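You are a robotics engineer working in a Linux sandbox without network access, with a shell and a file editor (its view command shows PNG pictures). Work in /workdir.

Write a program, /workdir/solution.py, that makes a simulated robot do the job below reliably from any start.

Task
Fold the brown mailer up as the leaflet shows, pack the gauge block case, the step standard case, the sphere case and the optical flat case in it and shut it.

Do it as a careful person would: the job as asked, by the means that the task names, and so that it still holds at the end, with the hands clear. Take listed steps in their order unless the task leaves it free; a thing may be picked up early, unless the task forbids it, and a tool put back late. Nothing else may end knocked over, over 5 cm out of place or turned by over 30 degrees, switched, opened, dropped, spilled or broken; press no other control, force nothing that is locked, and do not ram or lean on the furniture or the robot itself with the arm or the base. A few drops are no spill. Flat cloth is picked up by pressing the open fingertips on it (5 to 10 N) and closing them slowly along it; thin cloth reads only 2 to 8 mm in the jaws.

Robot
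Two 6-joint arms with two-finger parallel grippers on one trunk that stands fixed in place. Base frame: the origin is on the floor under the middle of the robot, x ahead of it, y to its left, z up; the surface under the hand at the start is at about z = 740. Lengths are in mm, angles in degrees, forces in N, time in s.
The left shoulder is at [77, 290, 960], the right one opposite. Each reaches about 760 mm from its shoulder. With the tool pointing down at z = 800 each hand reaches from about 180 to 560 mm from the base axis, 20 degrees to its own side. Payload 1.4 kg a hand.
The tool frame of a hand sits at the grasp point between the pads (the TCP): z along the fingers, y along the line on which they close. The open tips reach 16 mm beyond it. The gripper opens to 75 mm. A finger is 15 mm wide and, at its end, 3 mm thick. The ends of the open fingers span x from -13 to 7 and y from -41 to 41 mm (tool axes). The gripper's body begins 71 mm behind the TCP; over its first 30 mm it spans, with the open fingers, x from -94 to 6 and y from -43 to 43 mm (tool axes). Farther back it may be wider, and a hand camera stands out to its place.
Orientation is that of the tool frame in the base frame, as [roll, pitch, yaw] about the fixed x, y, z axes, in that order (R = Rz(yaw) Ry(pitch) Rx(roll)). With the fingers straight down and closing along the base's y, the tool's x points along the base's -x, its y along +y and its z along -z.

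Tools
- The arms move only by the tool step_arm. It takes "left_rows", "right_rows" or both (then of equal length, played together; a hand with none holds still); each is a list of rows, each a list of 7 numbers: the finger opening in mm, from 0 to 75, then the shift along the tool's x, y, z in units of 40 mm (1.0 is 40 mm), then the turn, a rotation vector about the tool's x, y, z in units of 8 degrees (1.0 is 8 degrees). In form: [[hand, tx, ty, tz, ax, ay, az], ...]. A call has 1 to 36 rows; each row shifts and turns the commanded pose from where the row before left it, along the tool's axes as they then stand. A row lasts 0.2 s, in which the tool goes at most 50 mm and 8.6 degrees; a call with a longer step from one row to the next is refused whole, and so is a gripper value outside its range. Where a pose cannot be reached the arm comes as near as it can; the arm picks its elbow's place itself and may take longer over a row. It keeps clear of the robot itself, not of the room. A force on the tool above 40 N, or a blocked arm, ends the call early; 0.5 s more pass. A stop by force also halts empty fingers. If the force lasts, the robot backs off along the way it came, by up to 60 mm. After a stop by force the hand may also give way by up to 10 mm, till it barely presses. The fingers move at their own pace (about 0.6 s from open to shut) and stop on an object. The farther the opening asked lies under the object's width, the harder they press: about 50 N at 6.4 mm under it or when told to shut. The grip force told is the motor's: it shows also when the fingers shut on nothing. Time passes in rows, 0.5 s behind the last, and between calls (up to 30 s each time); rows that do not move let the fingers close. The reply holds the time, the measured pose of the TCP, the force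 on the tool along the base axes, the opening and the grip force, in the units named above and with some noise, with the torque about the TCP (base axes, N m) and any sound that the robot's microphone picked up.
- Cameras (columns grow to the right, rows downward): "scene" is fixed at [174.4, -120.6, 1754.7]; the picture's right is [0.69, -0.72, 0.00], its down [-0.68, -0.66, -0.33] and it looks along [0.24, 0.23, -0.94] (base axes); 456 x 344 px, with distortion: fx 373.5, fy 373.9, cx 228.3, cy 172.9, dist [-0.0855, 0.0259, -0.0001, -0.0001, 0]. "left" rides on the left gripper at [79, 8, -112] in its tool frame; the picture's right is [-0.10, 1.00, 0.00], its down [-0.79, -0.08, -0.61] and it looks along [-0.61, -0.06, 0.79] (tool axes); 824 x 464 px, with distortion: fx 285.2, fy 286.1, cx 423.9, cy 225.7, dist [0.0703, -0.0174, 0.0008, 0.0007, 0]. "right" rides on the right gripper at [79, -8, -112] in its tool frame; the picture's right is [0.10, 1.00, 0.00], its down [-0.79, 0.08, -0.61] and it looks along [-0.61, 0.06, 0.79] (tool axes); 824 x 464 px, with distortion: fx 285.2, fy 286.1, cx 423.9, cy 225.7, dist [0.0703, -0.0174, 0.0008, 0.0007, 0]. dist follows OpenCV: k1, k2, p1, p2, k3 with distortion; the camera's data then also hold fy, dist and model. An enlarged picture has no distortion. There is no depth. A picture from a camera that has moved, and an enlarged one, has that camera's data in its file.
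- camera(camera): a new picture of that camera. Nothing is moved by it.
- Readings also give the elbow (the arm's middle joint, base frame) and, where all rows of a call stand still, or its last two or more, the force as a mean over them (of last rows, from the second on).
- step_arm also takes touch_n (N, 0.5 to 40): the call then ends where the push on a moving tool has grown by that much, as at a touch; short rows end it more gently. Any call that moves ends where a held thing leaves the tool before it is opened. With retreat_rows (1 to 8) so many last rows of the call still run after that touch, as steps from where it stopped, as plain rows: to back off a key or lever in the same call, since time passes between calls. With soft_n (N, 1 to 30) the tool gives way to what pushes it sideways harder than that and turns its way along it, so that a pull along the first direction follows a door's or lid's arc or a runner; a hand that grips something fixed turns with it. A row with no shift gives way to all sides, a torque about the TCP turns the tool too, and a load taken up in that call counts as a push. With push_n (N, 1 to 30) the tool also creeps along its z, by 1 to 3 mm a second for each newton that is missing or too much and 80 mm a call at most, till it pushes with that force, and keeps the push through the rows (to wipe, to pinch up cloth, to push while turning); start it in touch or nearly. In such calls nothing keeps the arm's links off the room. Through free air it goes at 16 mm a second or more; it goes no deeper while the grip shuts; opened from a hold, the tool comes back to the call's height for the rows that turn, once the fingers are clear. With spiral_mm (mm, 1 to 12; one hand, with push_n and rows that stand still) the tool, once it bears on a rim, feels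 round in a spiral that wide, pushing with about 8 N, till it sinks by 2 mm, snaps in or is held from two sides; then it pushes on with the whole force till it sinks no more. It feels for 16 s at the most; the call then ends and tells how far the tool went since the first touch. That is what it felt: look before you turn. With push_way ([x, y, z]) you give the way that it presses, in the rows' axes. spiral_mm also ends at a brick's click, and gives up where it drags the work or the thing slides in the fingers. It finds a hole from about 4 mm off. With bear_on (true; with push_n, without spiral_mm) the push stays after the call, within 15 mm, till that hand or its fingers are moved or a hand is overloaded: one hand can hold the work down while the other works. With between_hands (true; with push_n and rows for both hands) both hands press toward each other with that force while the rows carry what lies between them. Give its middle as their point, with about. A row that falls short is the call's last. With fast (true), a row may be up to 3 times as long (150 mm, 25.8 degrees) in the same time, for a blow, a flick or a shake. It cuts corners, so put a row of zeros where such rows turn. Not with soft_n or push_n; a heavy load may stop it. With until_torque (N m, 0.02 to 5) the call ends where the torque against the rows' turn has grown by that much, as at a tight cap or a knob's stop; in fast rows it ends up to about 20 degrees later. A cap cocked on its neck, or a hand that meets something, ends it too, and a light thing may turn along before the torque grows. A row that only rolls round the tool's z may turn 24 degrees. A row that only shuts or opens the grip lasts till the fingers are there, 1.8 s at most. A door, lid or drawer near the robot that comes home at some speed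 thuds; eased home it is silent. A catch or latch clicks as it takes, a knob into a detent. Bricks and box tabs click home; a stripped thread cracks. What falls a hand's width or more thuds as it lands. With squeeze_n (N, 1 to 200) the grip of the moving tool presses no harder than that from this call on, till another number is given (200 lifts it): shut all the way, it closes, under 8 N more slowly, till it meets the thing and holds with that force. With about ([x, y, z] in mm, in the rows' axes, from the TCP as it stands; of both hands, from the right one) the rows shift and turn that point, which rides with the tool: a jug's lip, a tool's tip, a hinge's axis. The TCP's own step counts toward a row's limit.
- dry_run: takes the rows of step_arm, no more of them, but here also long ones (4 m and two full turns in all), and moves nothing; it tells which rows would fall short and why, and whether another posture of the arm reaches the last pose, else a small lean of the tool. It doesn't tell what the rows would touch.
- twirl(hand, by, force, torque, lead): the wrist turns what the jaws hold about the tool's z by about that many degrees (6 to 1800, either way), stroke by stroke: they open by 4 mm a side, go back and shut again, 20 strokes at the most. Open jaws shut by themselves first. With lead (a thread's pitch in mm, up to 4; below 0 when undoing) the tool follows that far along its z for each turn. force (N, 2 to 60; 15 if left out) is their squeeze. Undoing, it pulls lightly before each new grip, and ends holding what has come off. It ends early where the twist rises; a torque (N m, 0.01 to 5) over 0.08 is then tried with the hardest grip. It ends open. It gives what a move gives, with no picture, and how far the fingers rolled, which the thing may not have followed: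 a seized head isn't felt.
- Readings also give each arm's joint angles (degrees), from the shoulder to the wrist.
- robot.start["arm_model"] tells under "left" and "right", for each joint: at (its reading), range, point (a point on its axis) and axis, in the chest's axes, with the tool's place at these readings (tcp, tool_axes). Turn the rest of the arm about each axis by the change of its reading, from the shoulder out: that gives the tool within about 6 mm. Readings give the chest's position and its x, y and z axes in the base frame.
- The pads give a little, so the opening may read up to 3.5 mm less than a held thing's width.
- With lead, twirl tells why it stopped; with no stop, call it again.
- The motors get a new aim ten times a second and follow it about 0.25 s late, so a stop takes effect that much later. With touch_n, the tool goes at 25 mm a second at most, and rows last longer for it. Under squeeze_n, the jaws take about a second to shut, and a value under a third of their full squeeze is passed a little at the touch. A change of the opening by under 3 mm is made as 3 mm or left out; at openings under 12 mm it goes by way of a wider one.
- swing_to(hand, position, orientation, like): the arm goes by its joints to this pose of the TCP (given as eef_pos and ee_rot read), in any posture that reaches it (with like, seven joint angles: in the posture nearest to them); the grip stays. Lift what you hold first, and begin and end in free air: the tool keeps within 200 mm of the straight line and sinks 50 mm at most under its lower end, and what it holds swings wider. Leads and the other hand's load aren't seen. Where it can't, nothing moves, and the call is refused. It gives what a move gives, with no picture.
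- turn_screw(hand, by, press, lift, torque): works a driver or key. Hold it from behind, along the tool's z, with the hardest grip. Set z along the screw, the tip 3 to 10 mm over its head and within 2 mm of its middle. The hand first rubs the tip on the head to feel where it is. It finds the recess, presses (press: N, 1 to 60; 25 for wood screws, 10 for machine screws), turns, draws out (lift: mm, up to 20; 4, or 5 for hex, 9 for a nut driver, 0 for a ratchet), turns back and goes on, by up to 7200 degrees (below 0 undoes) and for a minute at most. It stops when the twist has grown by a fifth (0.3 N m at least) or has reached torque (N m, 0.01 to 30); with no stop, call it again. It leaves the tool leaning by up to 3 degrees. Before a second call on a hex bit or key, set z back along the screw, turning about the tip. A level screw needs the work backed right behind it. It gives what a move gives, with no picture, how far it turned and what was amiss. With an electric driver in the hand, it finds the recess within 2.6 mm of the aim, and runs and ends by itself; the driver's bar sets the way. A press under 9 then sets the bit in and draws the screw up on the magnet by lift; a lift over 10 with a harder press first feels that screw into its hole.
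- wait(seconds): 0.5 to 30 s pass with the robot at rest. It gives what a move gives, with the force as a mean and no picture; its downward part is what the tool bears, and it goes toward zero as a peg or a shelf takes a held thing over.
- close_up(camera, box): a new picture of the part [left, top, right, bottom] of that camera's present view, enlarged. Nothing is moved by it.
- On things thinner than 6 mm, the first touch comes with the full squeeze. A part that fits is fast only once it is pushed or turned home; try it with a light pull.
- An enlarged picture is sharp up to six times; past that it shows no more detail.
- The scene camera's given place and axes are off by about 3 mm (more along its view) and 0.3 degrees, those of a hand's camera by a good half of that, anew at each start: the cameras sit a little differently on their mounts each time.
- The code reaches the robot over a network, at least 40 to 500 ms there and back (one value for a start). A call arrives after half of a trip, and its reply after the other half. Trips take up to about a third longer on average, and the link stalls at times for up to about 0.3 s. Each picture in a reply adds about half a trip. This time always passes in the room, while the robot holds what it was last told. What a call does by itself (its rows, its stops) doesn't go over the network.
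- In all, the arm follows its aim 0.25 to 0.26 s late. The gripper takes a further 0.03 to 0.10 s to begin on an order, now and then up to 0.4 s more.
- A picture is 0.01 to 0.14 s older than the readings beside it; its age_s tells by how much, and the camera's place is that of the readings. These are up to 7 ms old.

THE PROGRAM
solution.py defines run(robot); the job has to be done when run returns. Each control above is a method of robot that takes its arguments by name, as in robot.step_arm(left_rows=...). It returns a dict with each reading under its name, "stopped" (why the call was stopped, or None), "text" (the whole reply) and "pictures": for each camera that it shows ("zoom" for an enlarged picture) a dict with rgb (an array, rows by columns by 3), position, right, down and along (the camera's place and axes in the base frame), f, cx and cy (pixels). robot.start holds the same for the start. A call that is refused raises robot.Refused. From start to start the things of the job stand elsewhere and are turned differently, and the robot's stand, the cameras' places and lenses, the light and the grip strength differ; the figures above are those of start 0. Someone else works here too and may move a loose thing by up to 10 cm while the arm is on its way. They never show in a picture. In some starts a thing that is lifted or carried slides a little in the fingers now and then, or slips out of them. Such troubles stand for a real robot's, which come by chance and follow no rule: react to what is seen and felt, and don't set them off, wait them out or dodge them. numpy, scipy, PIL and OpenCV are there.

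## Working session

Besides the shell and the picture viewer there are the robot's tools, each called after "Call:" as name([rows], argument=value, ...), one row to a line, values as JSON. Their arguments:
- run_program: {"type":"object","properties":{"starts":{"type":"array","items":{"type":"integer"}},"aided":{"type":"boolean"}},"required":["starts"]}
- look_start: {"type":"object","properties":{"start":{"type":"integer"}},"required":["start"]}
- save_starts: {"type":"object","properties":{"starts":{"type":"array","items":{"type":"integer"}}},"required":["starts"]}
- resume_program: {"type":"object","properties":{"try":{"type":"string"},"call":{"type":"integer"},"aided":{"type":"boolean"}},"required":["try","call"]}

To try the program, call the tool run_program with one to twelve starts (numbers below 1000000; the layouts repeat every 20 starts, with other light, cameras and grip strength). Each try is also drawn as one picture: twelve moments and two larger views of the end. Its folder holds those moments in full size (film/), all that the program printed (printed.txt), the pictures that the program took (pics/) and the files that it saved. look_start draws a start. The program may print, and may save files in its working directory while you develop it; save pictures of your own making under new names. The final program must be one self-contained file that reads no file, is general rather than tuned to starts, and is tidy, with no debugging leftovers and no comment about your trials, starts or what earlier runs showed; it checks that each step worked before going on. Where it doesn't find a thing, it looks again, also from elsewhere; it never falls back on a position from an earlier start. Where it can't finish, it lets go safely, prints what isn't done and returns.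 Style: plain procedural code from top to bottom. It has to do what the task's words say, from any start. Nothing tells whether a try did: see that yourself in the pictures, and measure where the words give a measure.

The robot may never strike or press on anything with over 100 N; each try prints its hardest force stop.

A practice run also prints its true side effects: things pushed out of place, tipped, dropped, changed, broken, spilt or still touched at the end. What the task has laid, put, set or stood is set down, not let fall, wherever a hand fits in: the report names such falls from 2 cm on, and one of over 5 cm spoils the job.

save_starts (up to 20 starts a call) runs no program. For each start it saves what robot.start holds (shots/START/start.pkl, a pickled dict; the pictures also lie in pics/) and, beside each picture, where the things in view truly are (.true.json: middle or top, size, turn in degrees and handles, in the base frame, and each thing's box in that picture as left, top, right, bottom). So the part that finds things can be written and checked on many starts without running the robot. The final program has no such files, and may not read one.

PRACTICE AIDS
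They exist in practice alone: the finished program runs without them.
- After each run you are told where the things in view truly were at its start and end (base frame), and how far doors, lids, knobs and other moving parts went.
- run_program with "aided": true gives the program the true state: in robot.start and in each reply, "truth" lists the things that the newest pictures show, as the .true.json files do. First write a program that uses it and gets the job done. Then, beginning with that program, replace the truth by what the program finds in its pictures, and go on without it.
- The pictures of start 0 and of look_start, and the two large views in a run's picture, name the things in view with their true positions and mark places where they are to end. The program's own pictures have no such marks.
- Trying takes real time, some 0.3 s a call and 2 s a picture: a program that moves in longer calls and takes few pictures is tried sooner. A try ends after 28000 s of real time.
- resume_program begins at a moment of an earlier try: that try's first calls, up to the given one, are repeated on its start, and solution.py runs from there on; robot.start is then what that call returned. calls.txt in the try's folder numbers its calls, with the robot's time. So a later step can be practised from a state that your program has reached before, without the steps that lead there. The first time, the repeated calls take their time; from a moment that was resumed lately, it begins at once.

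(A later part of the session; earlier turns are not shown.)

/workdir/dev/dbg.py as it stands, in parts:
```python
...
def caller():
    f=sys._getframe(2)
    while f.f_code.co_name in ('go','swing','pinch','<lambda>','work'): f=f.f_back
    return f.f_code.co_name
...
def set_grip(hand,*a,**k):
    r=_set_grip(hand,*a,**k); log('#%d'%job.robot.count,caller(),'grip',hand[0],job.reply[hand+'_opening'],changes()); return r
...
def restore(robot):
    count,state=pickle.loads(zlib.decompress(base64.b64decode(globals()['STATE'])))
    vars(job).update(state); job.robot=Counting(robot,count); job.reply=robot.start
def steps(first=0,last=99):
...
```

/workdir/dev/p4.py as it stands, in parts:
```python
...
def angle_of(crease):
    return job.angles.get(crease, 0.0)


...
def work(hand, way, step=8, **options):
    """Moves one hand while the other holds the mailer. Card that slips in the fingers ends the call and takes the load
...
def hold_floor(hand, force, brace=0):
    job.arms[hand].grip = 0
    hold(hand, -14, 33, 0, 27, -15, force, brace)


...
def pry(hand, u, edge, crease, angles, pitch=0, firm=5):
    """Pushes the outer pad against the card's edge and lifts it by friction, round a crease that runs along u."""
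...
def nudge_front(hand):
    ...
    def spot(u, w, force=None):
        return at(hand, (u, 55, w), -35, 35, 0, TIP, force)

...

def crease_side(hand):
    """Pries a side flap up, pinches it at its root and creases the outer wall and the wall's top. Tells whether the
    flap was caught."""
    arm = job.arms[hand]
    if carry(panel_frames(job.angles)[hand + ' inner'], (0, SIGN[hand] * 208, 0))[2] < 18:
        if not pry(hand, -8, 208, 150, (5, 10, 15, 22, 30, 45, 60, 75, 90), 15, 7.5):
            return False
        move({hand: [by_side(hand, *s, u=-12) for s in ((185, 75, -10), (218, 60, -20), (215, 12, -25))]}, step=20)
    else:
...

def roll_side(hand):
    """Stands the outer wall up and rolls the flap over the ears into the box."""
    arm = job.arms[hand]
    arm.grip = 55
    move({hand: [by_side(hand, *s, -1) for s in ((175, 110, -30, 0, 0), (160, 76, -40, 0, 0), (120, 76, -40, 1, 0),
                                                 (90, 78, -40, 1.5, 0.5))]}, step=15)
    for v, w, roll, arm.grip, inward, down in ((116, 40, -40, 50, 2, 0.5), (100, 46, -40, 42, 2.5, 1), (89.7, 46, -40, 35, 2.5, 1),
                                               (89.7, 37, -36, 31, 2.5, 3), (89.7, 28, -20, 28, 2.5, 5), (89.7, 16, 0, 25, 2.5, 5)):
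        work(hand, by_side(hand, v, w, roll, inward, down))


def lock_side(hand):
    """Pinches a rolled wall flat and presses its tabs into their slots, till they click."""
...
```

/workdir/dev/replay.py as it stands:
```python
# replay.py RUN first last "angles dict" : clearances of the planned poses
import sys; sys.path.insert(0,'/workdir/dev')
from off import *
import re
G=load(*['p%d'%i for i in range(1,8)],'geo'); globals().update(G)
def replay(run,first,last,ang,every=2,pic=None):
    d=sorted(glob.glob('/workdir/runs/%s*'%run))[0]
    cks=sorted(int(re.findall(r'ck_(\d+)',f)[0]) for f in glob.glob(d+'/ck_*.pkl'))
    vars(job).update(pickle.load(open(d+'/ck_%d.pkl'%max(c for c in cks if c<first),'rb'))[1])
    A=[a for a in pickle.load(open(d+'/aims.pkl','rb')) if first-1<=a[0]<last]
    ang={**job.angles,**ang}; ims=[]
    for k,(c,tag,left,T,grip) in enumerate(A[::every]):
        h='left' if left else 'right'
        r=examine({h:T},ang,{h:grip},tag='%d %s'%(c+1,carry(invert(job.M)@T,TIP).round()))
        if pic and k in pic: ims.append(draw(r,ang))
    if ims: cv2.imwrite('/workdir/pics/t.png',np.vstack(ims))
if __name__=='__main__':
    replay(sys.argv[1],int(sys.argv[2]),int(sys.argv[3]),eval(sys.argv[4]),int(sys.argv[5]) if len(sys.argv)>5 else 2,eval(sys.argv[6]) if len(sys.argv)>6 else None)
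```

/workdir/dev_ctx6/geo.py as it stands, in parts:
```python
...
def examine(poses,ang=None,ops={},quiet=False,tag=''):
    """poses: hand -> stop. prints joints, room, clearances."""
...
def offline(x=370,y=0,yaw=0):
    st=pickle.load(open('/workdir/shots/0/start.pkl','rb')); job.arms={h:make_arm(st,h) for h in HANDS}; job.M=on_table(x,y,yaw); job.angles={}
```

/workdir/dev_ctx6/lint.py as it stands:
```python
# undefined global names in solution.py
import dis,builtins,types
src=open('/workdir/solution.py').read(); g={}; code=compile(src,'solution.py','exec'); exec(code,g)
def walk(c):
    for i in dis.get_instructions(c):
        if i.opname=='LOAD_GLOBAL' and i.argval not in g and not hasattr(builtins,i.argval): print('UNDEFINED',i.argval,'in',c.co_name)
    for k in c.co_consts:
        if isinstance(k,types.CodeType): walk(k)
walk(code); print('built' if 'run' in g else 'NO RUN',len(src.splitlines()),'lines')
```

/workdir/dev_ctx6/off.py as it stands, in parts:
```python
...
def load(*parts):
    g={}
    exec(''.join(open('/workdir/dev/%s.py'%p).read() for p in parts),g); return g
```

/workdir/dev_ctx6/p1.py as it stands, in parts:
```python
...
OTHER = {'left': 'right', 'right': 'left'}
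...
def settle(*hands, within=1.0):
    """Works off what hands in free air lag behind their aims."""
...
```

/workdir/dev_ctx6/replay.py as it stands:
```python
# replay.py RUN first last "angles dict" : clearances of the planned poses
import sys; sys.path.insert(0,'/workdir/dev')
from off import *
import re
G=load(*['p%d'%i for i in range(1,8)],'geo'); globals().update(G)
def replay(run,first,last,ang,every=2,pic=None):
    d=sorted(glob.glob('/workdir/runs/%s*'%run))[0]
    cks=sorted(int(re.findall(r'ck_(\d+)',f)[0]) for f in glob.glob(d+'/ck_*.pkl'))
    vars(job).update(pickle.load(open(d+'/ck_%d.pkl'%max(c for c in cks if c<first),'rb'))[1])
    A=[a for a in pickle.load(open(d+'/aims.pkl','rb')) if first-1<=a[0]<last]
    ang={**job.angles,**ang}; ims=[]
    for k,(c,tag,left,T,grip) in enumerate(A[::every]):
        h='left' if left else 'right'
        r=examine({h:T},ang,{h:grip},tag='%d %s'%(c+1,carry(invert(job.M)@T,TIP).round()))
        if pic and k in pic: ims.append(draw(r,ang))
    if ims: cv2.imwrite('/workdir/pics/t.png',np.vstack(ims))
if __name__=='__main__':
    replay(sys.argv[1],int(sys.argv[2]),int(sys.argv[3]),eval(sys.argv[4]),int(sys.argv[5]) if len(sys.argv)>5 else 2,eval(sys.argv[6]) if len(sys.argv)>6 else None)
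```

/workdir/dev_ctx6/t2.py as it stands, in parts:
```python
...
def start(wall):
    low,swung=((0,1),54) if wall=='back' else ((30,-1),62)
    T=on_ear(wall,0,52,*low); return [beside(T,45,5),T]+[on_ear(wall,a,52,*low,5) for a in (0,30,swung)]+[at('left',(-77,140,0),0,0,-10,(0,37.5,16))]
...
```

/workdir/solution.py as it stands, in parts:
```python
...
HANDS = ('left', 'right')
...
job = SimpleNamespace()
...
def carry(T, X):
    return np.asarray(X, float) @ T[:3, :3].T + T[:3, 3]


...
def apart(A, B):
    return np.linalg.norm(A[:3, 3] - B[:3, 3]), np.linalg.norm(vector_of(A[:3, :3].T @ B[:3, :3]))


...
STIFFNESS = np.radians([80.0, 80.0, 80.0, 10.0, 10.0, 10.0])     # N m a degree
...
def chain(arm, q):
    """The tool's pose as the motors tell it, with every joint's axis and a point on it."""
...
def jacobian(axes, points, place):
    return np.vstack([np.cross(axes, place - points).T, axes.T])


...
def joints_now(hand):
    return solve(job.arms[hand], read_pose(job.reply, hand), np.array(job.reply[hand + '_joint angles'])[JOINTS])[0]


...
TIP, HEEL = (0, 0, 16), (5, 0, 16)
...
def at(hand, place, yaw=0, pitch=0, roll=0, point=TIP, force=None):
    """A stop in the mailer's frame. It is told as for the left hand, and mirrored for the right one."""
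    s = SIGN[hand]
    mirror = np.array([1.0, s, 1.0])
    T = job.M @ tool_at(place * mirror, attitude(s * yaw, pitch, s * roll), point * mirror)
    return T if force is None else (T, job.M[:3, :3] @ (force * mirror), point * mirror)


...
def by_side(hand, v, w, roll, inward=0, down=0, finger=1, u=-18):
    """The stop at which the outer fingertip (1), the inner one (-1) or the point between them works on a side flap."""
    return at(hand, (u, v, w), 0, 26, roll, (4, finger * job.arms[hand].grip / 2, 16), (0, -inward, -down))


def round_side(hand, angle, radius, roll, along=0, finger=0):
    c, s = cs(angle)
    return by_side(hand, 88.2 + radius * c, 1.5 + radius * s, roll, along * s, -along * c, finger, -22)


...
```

```bash
cd /workdir
cat > dev/mk.sh <<'E'
#!/bin/bash
# mk.sh [-c RUN:CALL,RUN:CALL] files...
cd /workdir
CK=""
if [ "$1" = "-c" ]; then CK=$2; shift 2; fi
cat "$@" > solution.py
if [ -n "$CK" ]; then python3 -c "
import base64,zlib,sys
S={}
for item in '$CK'.split(','):
    run,call=item.split(':')
    t=[float(l.split()[1]) for l in open('runs/%s/calls.txt'%run) if l.split()[0]==call][0]
    S[t]=base64.b64encode(zlib.compress(open('runs/%s/ck_%s.pkl'%(run,call),'rb').read()))
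print('STATES=%r'%S)" >> solution.py; fi
python3 -m py_compile solution.py
E
cat > dev/r.sh <<'E'
#!/bin/bash
# r.sh - exp | r.sh RUN:CALL[,RUN:CALL...] first last | r.sh RUN:CALL[,...] exp  -> builds solution.py from the parts + dbg + experiment
cd /workdir
P=$(ls dev/p[0-9].py)
if [ "$1" = "-" ]; then dev/mk.sh $P dev/dbg.py dev/$2.py; else
if [ -f dev/$2.py ]; then X=dev/$2.py; else printf "def run(robot):\n    restore(robot); steps($2,$3)\n" > /tmp/x.py; X=/tmp/x.py; fi
dev/mk.sh -c $1 $P dev/dbg.py $X; fi
python3 dev/lint.py
E
python3 - <<'E'
p='/workdir/dev/dbg.py'; s=open(p).read()
s=s.replace("base64.b64decode(globals()['STATE'])","base64.b64decode(min(globals()['STATES'].items(),key=lambda kv:abs(kv[0]-robot.start['t']))[1])")
open(p,'w').write(s)
E
cat > /tmp/t.py <<'E'
import sys; sys.path.insert(0,'/workdir/dev')
from replay import *
offline(390,-6,0)
ang={'front':75,'back':82,**{f'{h} {w} ear':88 for h in HANDS for w in ('front','back')}}
H=at('left',(-14,33,3),0,27,-15,HEEL,(0,0,-14))
for v,yaw,pitch,roll in ((55,-35,35,0),(68,-75,35,15),(65,-60,30,10),(65,-60,35,5),(60,-50,30,5)):
    print(v,yaw,pitch,roll)
    for u,w,f in ((-90,100,0),(-88,38,0),(-61,38,1.5)):
        T=at('right',(u,v,w),yaw,pitch,roll,TIP,(f,0,0)); examine({'left':H,'right':T},ang,tag='  %d cam %.0f'%(u,min(carry(T[0],[(98,0,-121),(-44,0,-230)])[:,0])))
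print('scoop'); ang['front']=82
job.arms['right'].grip=44
for roll in (-50,-55,-60,-65):
  for v in (228,190):
    examine({'right':by_side('right',v,1,roll,u=-22)},ang,{'right':44},tag='%d %d'%(roll,v))
job.arms['right'].grip=0
for a in (30,60,85): examine({'left':H,'right':round_side('right',a,98,a-90,2)},ang,tag='end %d'%a)
print('palm')
for u,p in ((35,45),(35,52)): examine({'right':at('right',(u,85,8),0,p,0,HEEL,(0,0,-20))},ang,{'right':9},tag='palm %d'%p)
E
python3 /tmp/t.py | cut -c1-260
python3 - <<'E'
import sys; sys.path.insert(0,'/workdir/dev')
from replay import *
RAW,CM=pickle.load(open('/workdir/runs/067_start18/raw.pkl','rb')); R={c:r for c,r,s in RAW}
vars(job).update(pickle.load(open('/workdir/runs/067_start18/ck_402.pkl','rb'))[1])
E0=[];E1=[]
for c,cm in CM:
    if c<390 or c>428: continue
    job.reply=R[c]
    for h in HANDS:
        C,ad=cm[h]; a=job.arms[h]; q=joints_now(h); T,ax,P=chain(a,q)
        J=jacobian(ax,P,T[:3,3]); W=-np.r_[np.array(R[c][h+'_force'])/1000,R[c][h+'_torque']]
        q2=q+J.T@W/STIFFNESS
        E0.append(apart(T,C)[0]); E1.append(apart(chain(a,q2)[0],C)[0])
print(np.percentile(E0,[25,50,75,95]),np.percentile(E1,[25,50,75,95]))
E
```

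```text
55 -35 35 0
  -90 cam 170 l q[39, 32, 121, -4, 95, 41] room 51 off 73/14 tab 13 x 193 {'floor': 10, 'left front ear': 2} | r q[46, 1, 137, 7, 96, 10] room 38 off 7/1 tab 108 x 148 {} | hands 59 cmd 56
  -88 cam 172 l q[39, 32, 121, -4, 95, 41] room 51 off 73/14 tab 13 x 193 {'floor': 10, 'left front ear': 2} | r q[46, 13, 143, -10, 96, 10] room 32 off 7/1 tab 46 x 150 {'front': 11} | hands 46 cmd 51
  -61 cam 199 l q[39, 32, 121, -4, 95, 41] room 51 off 73/14 tab 13 x 193 {'floor': 10, 'left front ear': 2} | r q[42, 16, 138, -9, 94, 7] room 37 off 18/2 tab 46 x 177 {'front': 0, 'right front ear': 10} | hands 40 cmd 30
68 -75 35 15
  -90 cam 216 l q[39, 32, 121, -4, 95, 41] room 51 off 73/14 tab 13 x 193 {'floor': 10, 'left front ear': 2} | r q[43, -3, 144, 3, 82, -34] room 31 off 7/1 tab 106 x 207 {} | hands 75 cmd 84
  -88 cam 218 l q[39, 32, 121, -4, 95, 41] room 51 off 73/14 tab 13 x 193 {'floor': 10, 'left front ear': 2} | r q[43, 10, 149, -17, 82, -34] room 26 off 7/1 tab 44 x 208 {} | hands 63 cmd 71
  -61 cam 245 l q[39, 32, 121, -4, 95, 41] room 51 off 73/14 tab 13 x 193 {'floor': 10, 'left front ear': 2} | r q[39, 14, 144, -15, 80, -37] room 31 off 18/2 tab 44 x 235 {'front': 0, 'right front ear': 0} | hands 55 cmd 57
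65 -60 30 10
  -90 cam 213 l q[39, 32, 121, -4, 95, 41] room 51 off 73/14 tab 13 x 193 {'floor': 10, 'left front ear': 2} | r q[46, 2, 135, 12, 91, -17] room 40 off 7/1 tab 108 x 187 {} | hands 63 cmd 67
  -88 cam 215 l q[39, 32, 121, -4, 95, 41] room 51 off 73/14 tab 13 x 193 {'floor': 10, 'left front ear': 2} | r q[46, 13, 141, -5, 90, -17] room 34 off 7/1 tab 46 x 189 {} | hands 46 cmd 62
  -61 cam 242 l q[39, 32, 121, -4, 95, 41] room 51 off 73/14 tab 13 x 193 {'floor': 10, 'left front ear': 2} | r q[42, 16, 137, -4, 89, -20] room 38 off 18/2 tab 46 x 216 {'front': 0, 'right front ear': 2} | hands 37 cmd 44
65 -60 35 5
  -90 cam 216 l q[39, 32, 121, -4, 95, 41] room 51 off 73/14 tab 13 x 193 {'floor': 10, 'left front ear': 2} | r q[42, -1, 139, 7, 83, -17] room 36 off 7/1 tab 107 x 191 {} | hands 73 cmd 77
  -88 cam 218 l q[39, 32, 121, -4, 95, 41] room 51 off 73/14 tab 13 x 193 {'floor': 10, 'left front ear': 2} | r q[42, 11, 145, -11, 83, -17] room 30 off 7/1 tab 45 x 193 {'front': 12} | hands 60 cmd 71
  -61 cam 245 l q[39, 32, 121, -4, 95, 41] room 51 off 73/14 tab 13 x 193 {'floor': 10, 'left front ear': 2} | r q[38, 15, 140, -9, 81, -20] room 35 off 18/2 tab 45 x 220 {'front': -1, 'right front ear': 0} | hands 47 cmd 53
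60 -50 30 5
  -90 cam 197 l q[39, 32, 121, -4, 95, 41] room 51 off 73/14 tab 13 x 193 {'floor': 10, 'left front ear': 2} | r q[45, 3, 133, 14, 91, -6] room 42 off 7/1 tab 108 x 173 {} | hands 59 cmd 54
  -88 cam 199 l q[39, 32, 121, -4, 95, 41] room 51 off 73/14 tab 13 x 193 {'floor': 10, 'left front ear': 2} | r q[45, 14, 139, -3, 91, -6] room 36 off 7/1 tab 46 x 175 {'front': 11} | hands 44 cmd 56
  -61 cam 226 l q[39, 32, 121, -4, 95, 41] room 51 off 73/14 tab 13 x 193 {'floor': 10, 'left front ear': 2} | r q[42, 17, 134, -2, 89, -9] room 41 off 18/2 tab 46 x 202 {'front': 0, 'right front ear': 6} | hands 34 cmd 35
scoop
-50 228 r q[-13, 32, 141, -18, 40, 12] room 34 off 5/0 tab 8 x 215 {} |
-50 190 r q[-5, 32, 144, -29, 43, 22] room 31 off 5/0 tab 8 x 215 {'right inner': 5} |
-55 228 r q[-15, 35, 139, -19, 34, 12] room 32 off 5/0 tab 7 x 215 {} |
-55 190 r q[-7, 35, 144, -32, 38, 23] room 31 off 5/0 tab 7 x 215 {'right inner': 4} |
-60 228 r q[-17, 39, 138, -19, 29, 12] room 27 off 5/0 tab 5 x 215 {} |
-60 190 r q[-9, 39, 143, -36, 33, 25] room 31 off 5/0 tab 5 x 215 {'right inner': 2} |
-65 228 r q[-19, 42, 136, -20, 24, 12] room 22 off 5/0 tab 3 x 215 {} |
-65 190 r q[-11, 43, 142, -40, 28, 27] room 26 off 5/0 tab 3 x 215 {'right inner': 0} |
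end 30 l q[39, 32, 121, -4, 95, 41] room 51 off 73/14 tab 13 x 193 {'floor': 10, 'front': 10, 'left front ear': 3} | r q[-8, 31, 144, -30, 33, 26] room 30 off 12/2 tab 43 x 215 {} | hands 999 cmd 999
end 60 l q[39, 32, 121, -4, 95, 41] room 51 off 73/14 tab 13 x 193 {'floor': 10, 'front': 10, 'left front ear': 3} | r q[13, 8, 138, 0, 70, 26] room 37 off 16/3 tab 93 x 215 {} | hands 141 cmd 148
end 85 l q[39, 32, 121, -4, 95, 41] room 51 off 73/14 tab 13 x 193 {'floor': 10, 'front': 10, 'left front ear': 3} | r q[33, 13, 120, 23, 99, 32] room 55 off 18/3 tab 110 x 215 {} | hands 67 cmd 69
palm
palm 45 r q[37, 32, 128, -18, 115, 29] room 43 off 117/23 tab 19 x 183 {'right front ear': 3, 'right back ear': 2} |
palm 52 r q[39, 33, 134, -31, 120, 27] room 38 off 125/25 tab 9 x 171 {'right front ear': 1, 'right back ear': 2} |
[ 3.31258211  9.83453987 94.52338584 94.90937796] [ 4.41556045  6.37548489 10.36970057 15.79816581]
```

```bash
cd /workdir; python3 - <<'E'
p='/workdir/dev/p4.py'; s=open(p).read()
def rep(a,b):
    global s
    assert s.count(a)==1,a
    s=s.replace(a,b)
rep("at(hand, (u, 55, w), -35, 35, 0, TIP, force)","at(hand, (u, 65, w), -60, 35, 5, TIP, force)")
a=s.index("def crease_side("); b=s.index("def roll_side(")
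s=s[:a]+'''def pinches(hand):
    return 1.2 < job.reply[hand + '_opening'] < 6


def catch_side(hand, lifted):
    """Pries a side flap up unless it is lifted, slips a finger under it and pinches its end. Tells whether it is caught."""
    arm = job.arms[hand]
    if not lifted:
        if not pry(hand, -8, 208, 150, (5, 10, 15, 22, 30, 38, 44), 15, 7.5):
            return False
        move({hand: [by_side(hand, *s, u=-12) for s in ((204, 58, -10), (226, 45, -20), (230, 20, -30))]}, step=20)
    arm.grip = 50
    move({hand: [by_side(hand, 228, w, -58, u=-22) for w in ((8,) if not lifted else (120, 8))]})
    settle(hand)
    move({hand: [by_side(hand, v, 2.5, -58, inward, 0.5, u=-22) for v, inward in ((222, 0), (205, 0.5), (185, 0.5), (185, 0.5))]}, step=8)
    move({hand: [round_side(hand, angle, 98, roll, 0, 1) for angle, roll in ((12, -56), (26, -52))]}, step=12)
    arm.grip = 0
    work(hand, [round_side(hand, 30, 96, -52)] * 5, 12, squeeze_n=200)
    return pinches(hand)


def crease_side(hand):
    """Creases the outer wall by the flap's end, then takes the flap by its root and creases the wall's top. Tells
    whether the flap stayed in the fingers."""
    arm = job.arms[hand]
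    work(hand, [round_side(hand, angle, 96, angle - 90, 2.5) for angle in (42, 60, 75, 85, 85)], 12)
    job.robot.wait(seconds=5)
    work(hand, [round_side(hand, angle, 96, angle - 87, along) for angle, along in ((65, 1.5), (50, 0), (50, 0))], 12)
    set_grip(hand, 40)
    move({hand: round_side(hand, 49, 55, -35)}, step=12)
    settle(hand)
    arm.grip = 0
    work(hand, [round_side(hand, 49, 55, -35)] * 5)
    if not pinches(hand):
        return False
    work(hand, [round_side(hand, 52, 55, -15, 1), round_side(hand, 50, 56, 0)], squeeze_n=25)
    work(hand, [round_side(hand, *s) for s in ((40, 57, 3, -1), (20, 58, 8, -2))])
    work(hand, [by_side(hand, *s, 0, 3, 0, -22) for s in ((146, 5, 12), (145.5, 4, 22), (145.5, 4, 22))], squeeze_n=200)
    job.robot.wait(seconds=10)
    creased, arm.grip = pinches(hand), 25
    work(hand, [by_side(hand, *s, finger=0) for s in ((145.5, 6, 15), (140, 40, 5), (135, 115, 0))], 15)
    return creased


'''+s[b:]
open(p,'w').write(s)
E
cat > dev/x1.py <<'E'
def run(robot):
    restore(robot); job.heard=''
    hand='right' if angle_of('right outer')<80 else 'left'
    global move
    try:
        hold_floor(OTHER[hand], 20, 3.5)
        whole=move
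        def split(ways,*a,**k):
            if sys._getframe(1).f_code.co_name=='pry' and len(ways[hand])>8:
                for stop in [ways[hand][:5],*ways[hand][5:]]: r=whole({hand:stop},*a,**k)
                return r
            return whole(ways,*a,**k)
        move=split
        ok=catch_side(hand,False); move=whole; print('caught',ok)
        if ok and crease_side(hand):
            roll_side(hand); lock_side(hand); print(job.heard)
    except Exception: print(traceback.format_exc()[-600:])
E
sed -i "s/'<lambda>','work')/'<lambda>','work','split')/" dev/dbg.py; dev/r.sh 067_start7:410,067_start1:443,067_start14:419 x1
```

```text
built 1750 lines
```

```bash
cd /workdir; ls; ls dev; wc -l dev/p*.py solution.py
```

```text
__pycache__
dev
dev_ctx4
dev_ctx6
pics
runs
shots
solution.py
start0
all.py
calib1.py
calib2.py
calib3.py
calib_fit.pkl
card.py
colors.py
data.py
dbg.py
e1.py
e10.py
e11.py
e12.py
e13.py
e14.py
e15.py
e16.py
e17.py
e18.py
e19.py
e2.py
e20.py
e21.py
e22.py
e23.py
e23_ok.py
e24.py
e25.py
e26.py
e27.py
e28.py
e29.py
e3.py
e30.py
e4.py
e5.py
e6.py
e7.py
e7b.py
e8.py
e9.py
geo.py
gripview.py
kin.py
layouts.py
lib0.py
lint.py
mk.sh
mosaic.py
off.py
p1.py
p2.py
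p3.py
p4.py
p5.py
p6.py
p7.py
r.sh
replay.py
sweep.py
t1.py
t2.py
t3.py
t4.py
t_cases.py
tile.py
x1.py
   292 dev/p1.py
   401 dev/p2.py
    83 dev/p3.py
   415 dev/p4.py
   282 dev/p5.py
   131 dev/p6.py
    22 dev/p7.py
  1750 solution.py
  3376 total
```

```bash
cd /workdir; cat dev/p1.py; cat dev/x1.py
```

```text
"""Folds the brown mailer, packs the four cases in it and shuts it.

Frames: the world is the base frame with the table top at z = TABLE. The mailer's frame lies on the table under the
middle of its floor: u runs toward the lid, v to the left and w up. Lengths are in mm and angles in degrees.
"""
from types import SimpleNamespace

import cv2
import numpy as np
from scipy.optimize import least_squares
from scipy.spatial.transform import Rotation

TABLE = 740.0
HANDS = ('left', 'right')
SIGN = {'left': 1, 'right': -1}
OTHER = {'left': 'right', 'right': 'left'}
UP = np.array([0.0, 0.0, 1.0])

job = SimpleNamespace()


class Unfinished(Exception):
    """A step did not work, and the job cannot go on."""


# ---------------------------------------------------------------- poses

def unit(v):
    v = np.asarray(v, float)
    return v / np.linalg.norm(v)


def pose(p, R=np.eye(3)):
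    T = np.eye(4)
    T[:3, :3], T[:3, 3] = R, p
    return T


def invert(T):
    return pose(-T[:3, :3].T @ T[:3, 3], T[:3, :3].T)


def turn(axis, degrees):
    x, y, z = axis
    c, s = np.cos(np.radians(degrees)), np.sin(np.radians(degrees))
    k = 1 - c
    return np.array([[c + x * x * k, x * y * k - z * s, x * z * k + y * s],
                     [y * x * k + z * s, c + y * y * k, y * z * k - x * s],
                     [z * x * k - y * s, z * y * k + x * s, c + z * z * k]])


def turn_of(vector):
    """The rotation of a rotation vector in degrees."""
    return cv2.Rodrigues(np.radians(np.asarray(vector, float)))[0]


def vector_of(R):
    return np.degrees(Rotation.from_matrix(R).as_rotvec())


def carry(T, X):
    return np.asarray(X, float) @ T[:3, :3].T + T[:3, 3]


def nudge(T, d):
    """T shifted and turned a little along its own axes."""
    return T @ pose(d[:3], turn_of(d[3:]))


def blend(A, B, s):
    return pose(A[:3, 3] * (1 - s) + B[:3, 3] * s, A[:3, :3] @ turn_of(vector_of(A[:3, :3].T @ B[:3, :3]) * s))


def apart(A, B):
    return np.linalg.norm(A[:3, 3] - B[:3, 3]), np.linalg.norm(vector_of(A[:3, :3].T @ B[:3, :3]))


def on_table(x, y, yaw):
    return pose([x, y, TABLE], turn(UP, yaw))


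def attitude(yaw=0.0, pitch=0.0, roll=0.0):
    """Fingers down; pitch points them away from the camera's side, roll toward the tool's +y."""
    return turn(UP, yaw) @ turn((1, 0, 0), roll) @ turn((0, 1, 0), -pitch) @ np.diag([-1.0, 1.0, -1.0])


def tool_at(place, R, point=(0, 0, 16)):
    """The tool pose that puts a point of the tool at a place."""
    return pose(np.asarray(place, float) - R @ np.asarray(point, float), R)


# ---------------------------------------------------------------- arms

JOINTS = [0, 1, 3, 4, 5, 6]
STIFFNESS = np.radians([80.0, 80.0, 80.0, 10.0, 10.0, 10.0])     # N m a degree
FRICTION_LAG = np.array([0.1, 0.32, 0.19, 0.15, 0.25, 0.2])      # degrees
# The ways in which an arm differs from its readings: joint zeros, tool mount, base mount and sag under its weight.
USUAL_ERRORS = np.r_[np.zeros(16), 1.3, 0.0, 0.067, 0.0, 0.5, 0.72]
ERROR_SPREAD = np.r_[1, 1, 1, 2, 2, 2, 2, 2, 2, 0.4, 0.4, 1, 8, 8, 3, 0.5, 0.7, 1.2, 0.015, 0.02, 0.12, 0.15]


def make_arm(start, hand):
    model, chest = start['arm_model'][hand], np.array(start['chest position'])
    U, _, V = np.linalg.svd(np.array(model['tool_axes']).T)
    arm = SimpleNamespace(
        at=np.array(model['at'])[JOINTS], limits=np.array(model['range'])[JOINTS],
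        points=np.array(model['point'])[JOINTS] + chest, axes=np.array([unit(model['axis'][j]) for j in JOINTS]),
        tool=pose(np.array(model['tcp']) + chest, U @ V), errors=USUAL_ERRORS.copy(), bias=np.zeros(6),
        lag=np.zeros(6), seat=np.eye(4), grip=0, command=read_pose(start, hand),
        load=np.zeros(6), flex=np.zeros(6), views=[], adrift=False)
    arm.q = solve(arm, arm.command, arm.at)[0]
    arm.aim = true_pose(arm, arm.q)
    return arm


def read_pose(reply, hand):
    return pose(reply[hand + '_eef_pos'], Rotation.from_euler('xyz', reply[hand + '_ee_rot'], degrees=True).as_matrix())


def chain(arm, q):
    """The tool's pose as the motors tell it, with every joint's axis and a point on it."""
    R, p, axes, points = np.eye(3), np.zeros(3), [], []
    for axis, point, angle in zip(arm.axes, arm.points, q - arm.at):
        axes.append(R @ axis)
        points.append(R @ point + p)
        Q = turn(axis, angle)
        R, p = R @ Q, p + R @ (point - Q @ point)
    return pose(p, R) @ arm.tool, np.array(axes), np.array(points)


def jacobian(axes, points, place):
    return np.vstack([np.cross(axes, place - points).T, axes.T])


def weight_torques(arm, q):
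    T, axes, points = chain(arm, q)
    centres = np.array([points[0], points[1:3].mean(0), points[2:4].mean(0), points[4], points[5],
                        carry(T, [-44, 0, -85])])
    masses = np.array([0, 1.2, 1.0, 0.45, 0.35, 0.7])
    beyond = np.cumsum(masses[::-1])[::-1, None]
    levers = np.cumsum((centres * masses[:, None])[::-1], 0)[::-1] - points * beyond
    return (levers[:, 0] * axes[:, 1] - levers[:, 1] * axes[:, 0]) * 0.00981


def true_pose(arm, q, errors=None, torques=None):
    """Where the tool truly is at these joint readings."""
    e = arm.errors if errors is None else errors
    torques = weight_torques(arm, q) if torques is None else torques
    T = nudge(chain(arm, q + e[:6] + np.r_[0, e[18:22], 0] * torques)[0], e[6:12])
    middle = pose([400, 0, TABLE])
    return invert(nudge(middle, e[12:18]) @ invert(middle)) @ T


def solve(arm, T, q):
    """Joint readings for a pose as the motors tell it, and how far they fall short."""
    scale = np.array([1, 1, 1, 150, 150, 150.0])
    for _ in range(40):
        F, axes, points = chain(arm, q)
        miss = np.r_[T[:3, 3] - F[:3, 3], np.radians(vector_of(T[:3, :3] @ F[:3, :3].T))] * scale
        if np.abs(miss).max() < 0.03:
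            break
        J = jacobian(axes, points, F[:3, 3]) * scale[:, None]
        step = np.degrees(np.linalg.solve(J.T @ J + 25 * np.eye(6), J.T @ miss))
        q = np.clip(q + step * min(1, 25 / np.abs(step).max()), *arm.limits.T)
    return q, np.linalg.norm(miss)


def solve_true(arm, T, q):
    """Joint readings at which the tool truly lies at T, and how far they fall short."""
    for _ in range(3):
        before = q
        q, short = solve(arm, T @ invert(true_pose(arm, q)) @ chain(arm, q)[0], q)
        if np.abs(q - before).max() < 3:
            break
    return q, short


def room_in_joints(hand, T):
    """How many degrees the joints have left at a pose; below zero where it is out of reach."""
    arm = job.arms[hand]
    q, short = solve_true(arm, T, np.array([25.0, 45, 80, 45, 90, 0]))
    return -short if short > 0.5 else min((q - arm.limits[:, 0]).min(), (arm.limits[:, 1] - q).min(), q[2] - 12)


def ease(hand, T):
    """How well a pose suits the arm: the room in its joints, or less where the hand comes near the trunk."""
    return min(room_in_joints(hand, T), (carry(T, [(98, 0, -121), (-44, 0, -230)])[:, 0].min() - 140) / 3)


def joints_now(hand):
    return solve(job.arms[hand], read_pose(job.reply, hand), np.array(job.reply[hand + '_joint angles'])[JOINTS])[0]


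def where(hand):
    arm = job.arms[hand]
    return true_pose(arm, joints_now(hand) - arm.flex)


def command_for(arm, T, load):
    """Moves the arm's plan on to T. Gives the pose to command so that it gets there, pressing with the load."""
    q = solve_true(arm, T, arm.q)[0]
    arm.lag = np.clip(arm.lag + (q - arm.q) / 0.5, -1, 1)
    arm.q, arm.aim = q, T
    _, axes, points = chain(arm, q)
    push = jacobian(axes, points, carry(T, load[3:]))[:3].T @ load[:3] / 1000
    arm.flex = push * np.r_[0, arm.errors[18:22], 0]
    return chain(arm, np.clip(q + arm.bias + arm.lag * FRICTION_LAG + push / STIFFNESS + arm.flex, *arm.limits.T))[0]


def row_between(A, B, grip):
    D = invert(A) @ B
    return [float(x) for x in np.r_[grip, D[:3, 3] / 40, vector_of(D[:3, :3]) / 8]]


def move(ways, step=30.0, **options):
    """Takes each hand through its list of stops, together. A stop is a pose, or a pose with a force and the point of
    the tool that is to exert it. Tells whether the hands got through without being stopped."""
    ways = {hand: way if isinstance(way, list) else [way] for hand, way in ways.items()}
    commands = {hand: [job.arms[hand].command] for hand in ways}
    for i in range(max(map(len, ways.values()))):
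        legs = {}
        for hand, way in ways.items():
            arm, stop = job.arms[hand], way[min(i, len(way) - 1)]
            T, load = (stop[0], np.r_[stop[1], stop[2]]) if isinstance(stop, tuple) else (stop, np.r_[0, 0, 0, arm.load[3:]])
            legs[hand] = arm.aim, T, np.r_[arm.load[:3], arm.load[3:] if arm.load[:3].any() else load[3:]], load
            arm.load = load
        count = 1
        for A, B, before, after in legs.values():
            far, turned = apart(A, B)
            count = max(count, int(np.ceil(max(far / step, turned / min(6.5, step / 2), np.linalg.norm(after[:3] - before[:3]) / min(5, step / 3)))))
        for hand, (A, B, before, after) in legs.items():
            for s in np.arange(1, count + 1) / count:
                commands[hand].append(command_for(job.arms[hand], blend(A, B, s), before + (after - before) * s))
    return play(commands, **options)


def play(commands, **options):
    """Sends the commanded poses as rows, cut to the length that a row may have."""
    hands = list(commands)
    poses = [[commands[hand][0] for hand in hands]]
    for i in range(1, len(commands[hands[0]])):
        pairs = [commands[hand][i - 1:i + 1] for hand in hands]
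        count = int(max(max(apart(A, B)[0] / 48, apart(A, B)[1] / 8.3) for A, B in pairs)) + 1
        poses += [[blend(A, B, s) for A, B in pairs] for s in np.arange(1, count + 1) / count]
    for first in range(0, len(poses) - 1, 36):
        part = poses[first:first + 37]
        rows = {hand + '_rows': [row_between(a[k], b[k], job.arms[hand].grip) for a, b in zip(part, part[1:])]
                for k, hand in enumerate(hands)}
        job.reply = job.robot.step_arm(**rows, **options)
        job.heard += job.reply.get('heard', '')
        for k, hand in enumerate(hands):
            job.arms[hand].command = part[-1][k]
        if job.reply['stopped'] or any('out of reach' in key for key in job.reply):
            for hand in HANDS if job.reply['stopped'] else hands:
                arm = job.arms[hand]
                arm.load, arm.flex, arm.adrift = np.zeros(6), np.zeros(6), True
                arm.command, arm.q, arm.aim = read_pose(job.reply, hand), joints_now(hand), where(hand)
            return False
    return True


def settle(*hands, within=1.0):
    """Works off what hands in free air lag behind their aims."""
    for _ in range(3):
        off = [hand for hand in hands if apart(where(hand), job.arms[hand].aim)[0] > within]
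        if not off:
            break
        for hand in off:
            arm = job.arms[hand]
            miss = arm.q + arm.flex - joints_now(hand)
            arm.bias = np.clip(arm.bias + 0.8 * miss, -1.2, 1.2)
            arm.lag = np.where(np.abs(miss) > 0.08, np.sign(miss), arm.lag)
        move({hand: job.arms[hand].aim for hand in off})


def set_grip(hand, opening, **options):
    arm = job.arms[hand]
    arm.grip = opening
    return play({hand: [arm.command, arm.command]}, **options)


def resync(hand):
    """After a stop the commanded pose is known only roughly: commands it anew, in free air."""
    arm = job.arms[hand]
    if arm.adrift:
        try:
            angles = Rotation.from_matrix(arm.command[:3, :3]).as_euler('xyz', degrees=True)
            job.reply = job.robot.swing_to(hand=hand, position=arm.command[:3, 3].tolist(), orientation=angles.tolist(),
                                           like=job.reply[hand + '_joint angles'])
            arm.adrift, arm.bias = False, np.zeros(6)
        except job.robot.Refused:
            pass
def run(robot):
    restore(robot); job.heard=''
    hand='right' if angle_of('right outer')<80 else 'left'
    global move
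    try:
        hold_floor(OTHER[hand], 20, 3.5)
        whole=move
        def split(ways,*a,**k):
            if sys._getframe(1).f_code.co_name=='pry' and len(ways[hand])>8:
                for stop in [ways[hand][:5],*ways[hand][5:]]: r=whole({hand:stop},*a,**k)
                return r
            return whole(ways,*a,**k)
        move=split
        ok=catch_side(hand,False); move=whole; print('caught',ok)
        if ok and crease_side(hand):
            roll_side(hand); lock_side(hand); print(job.heard)
    except Exception: print(traceback.format_exc()[-600:])
```

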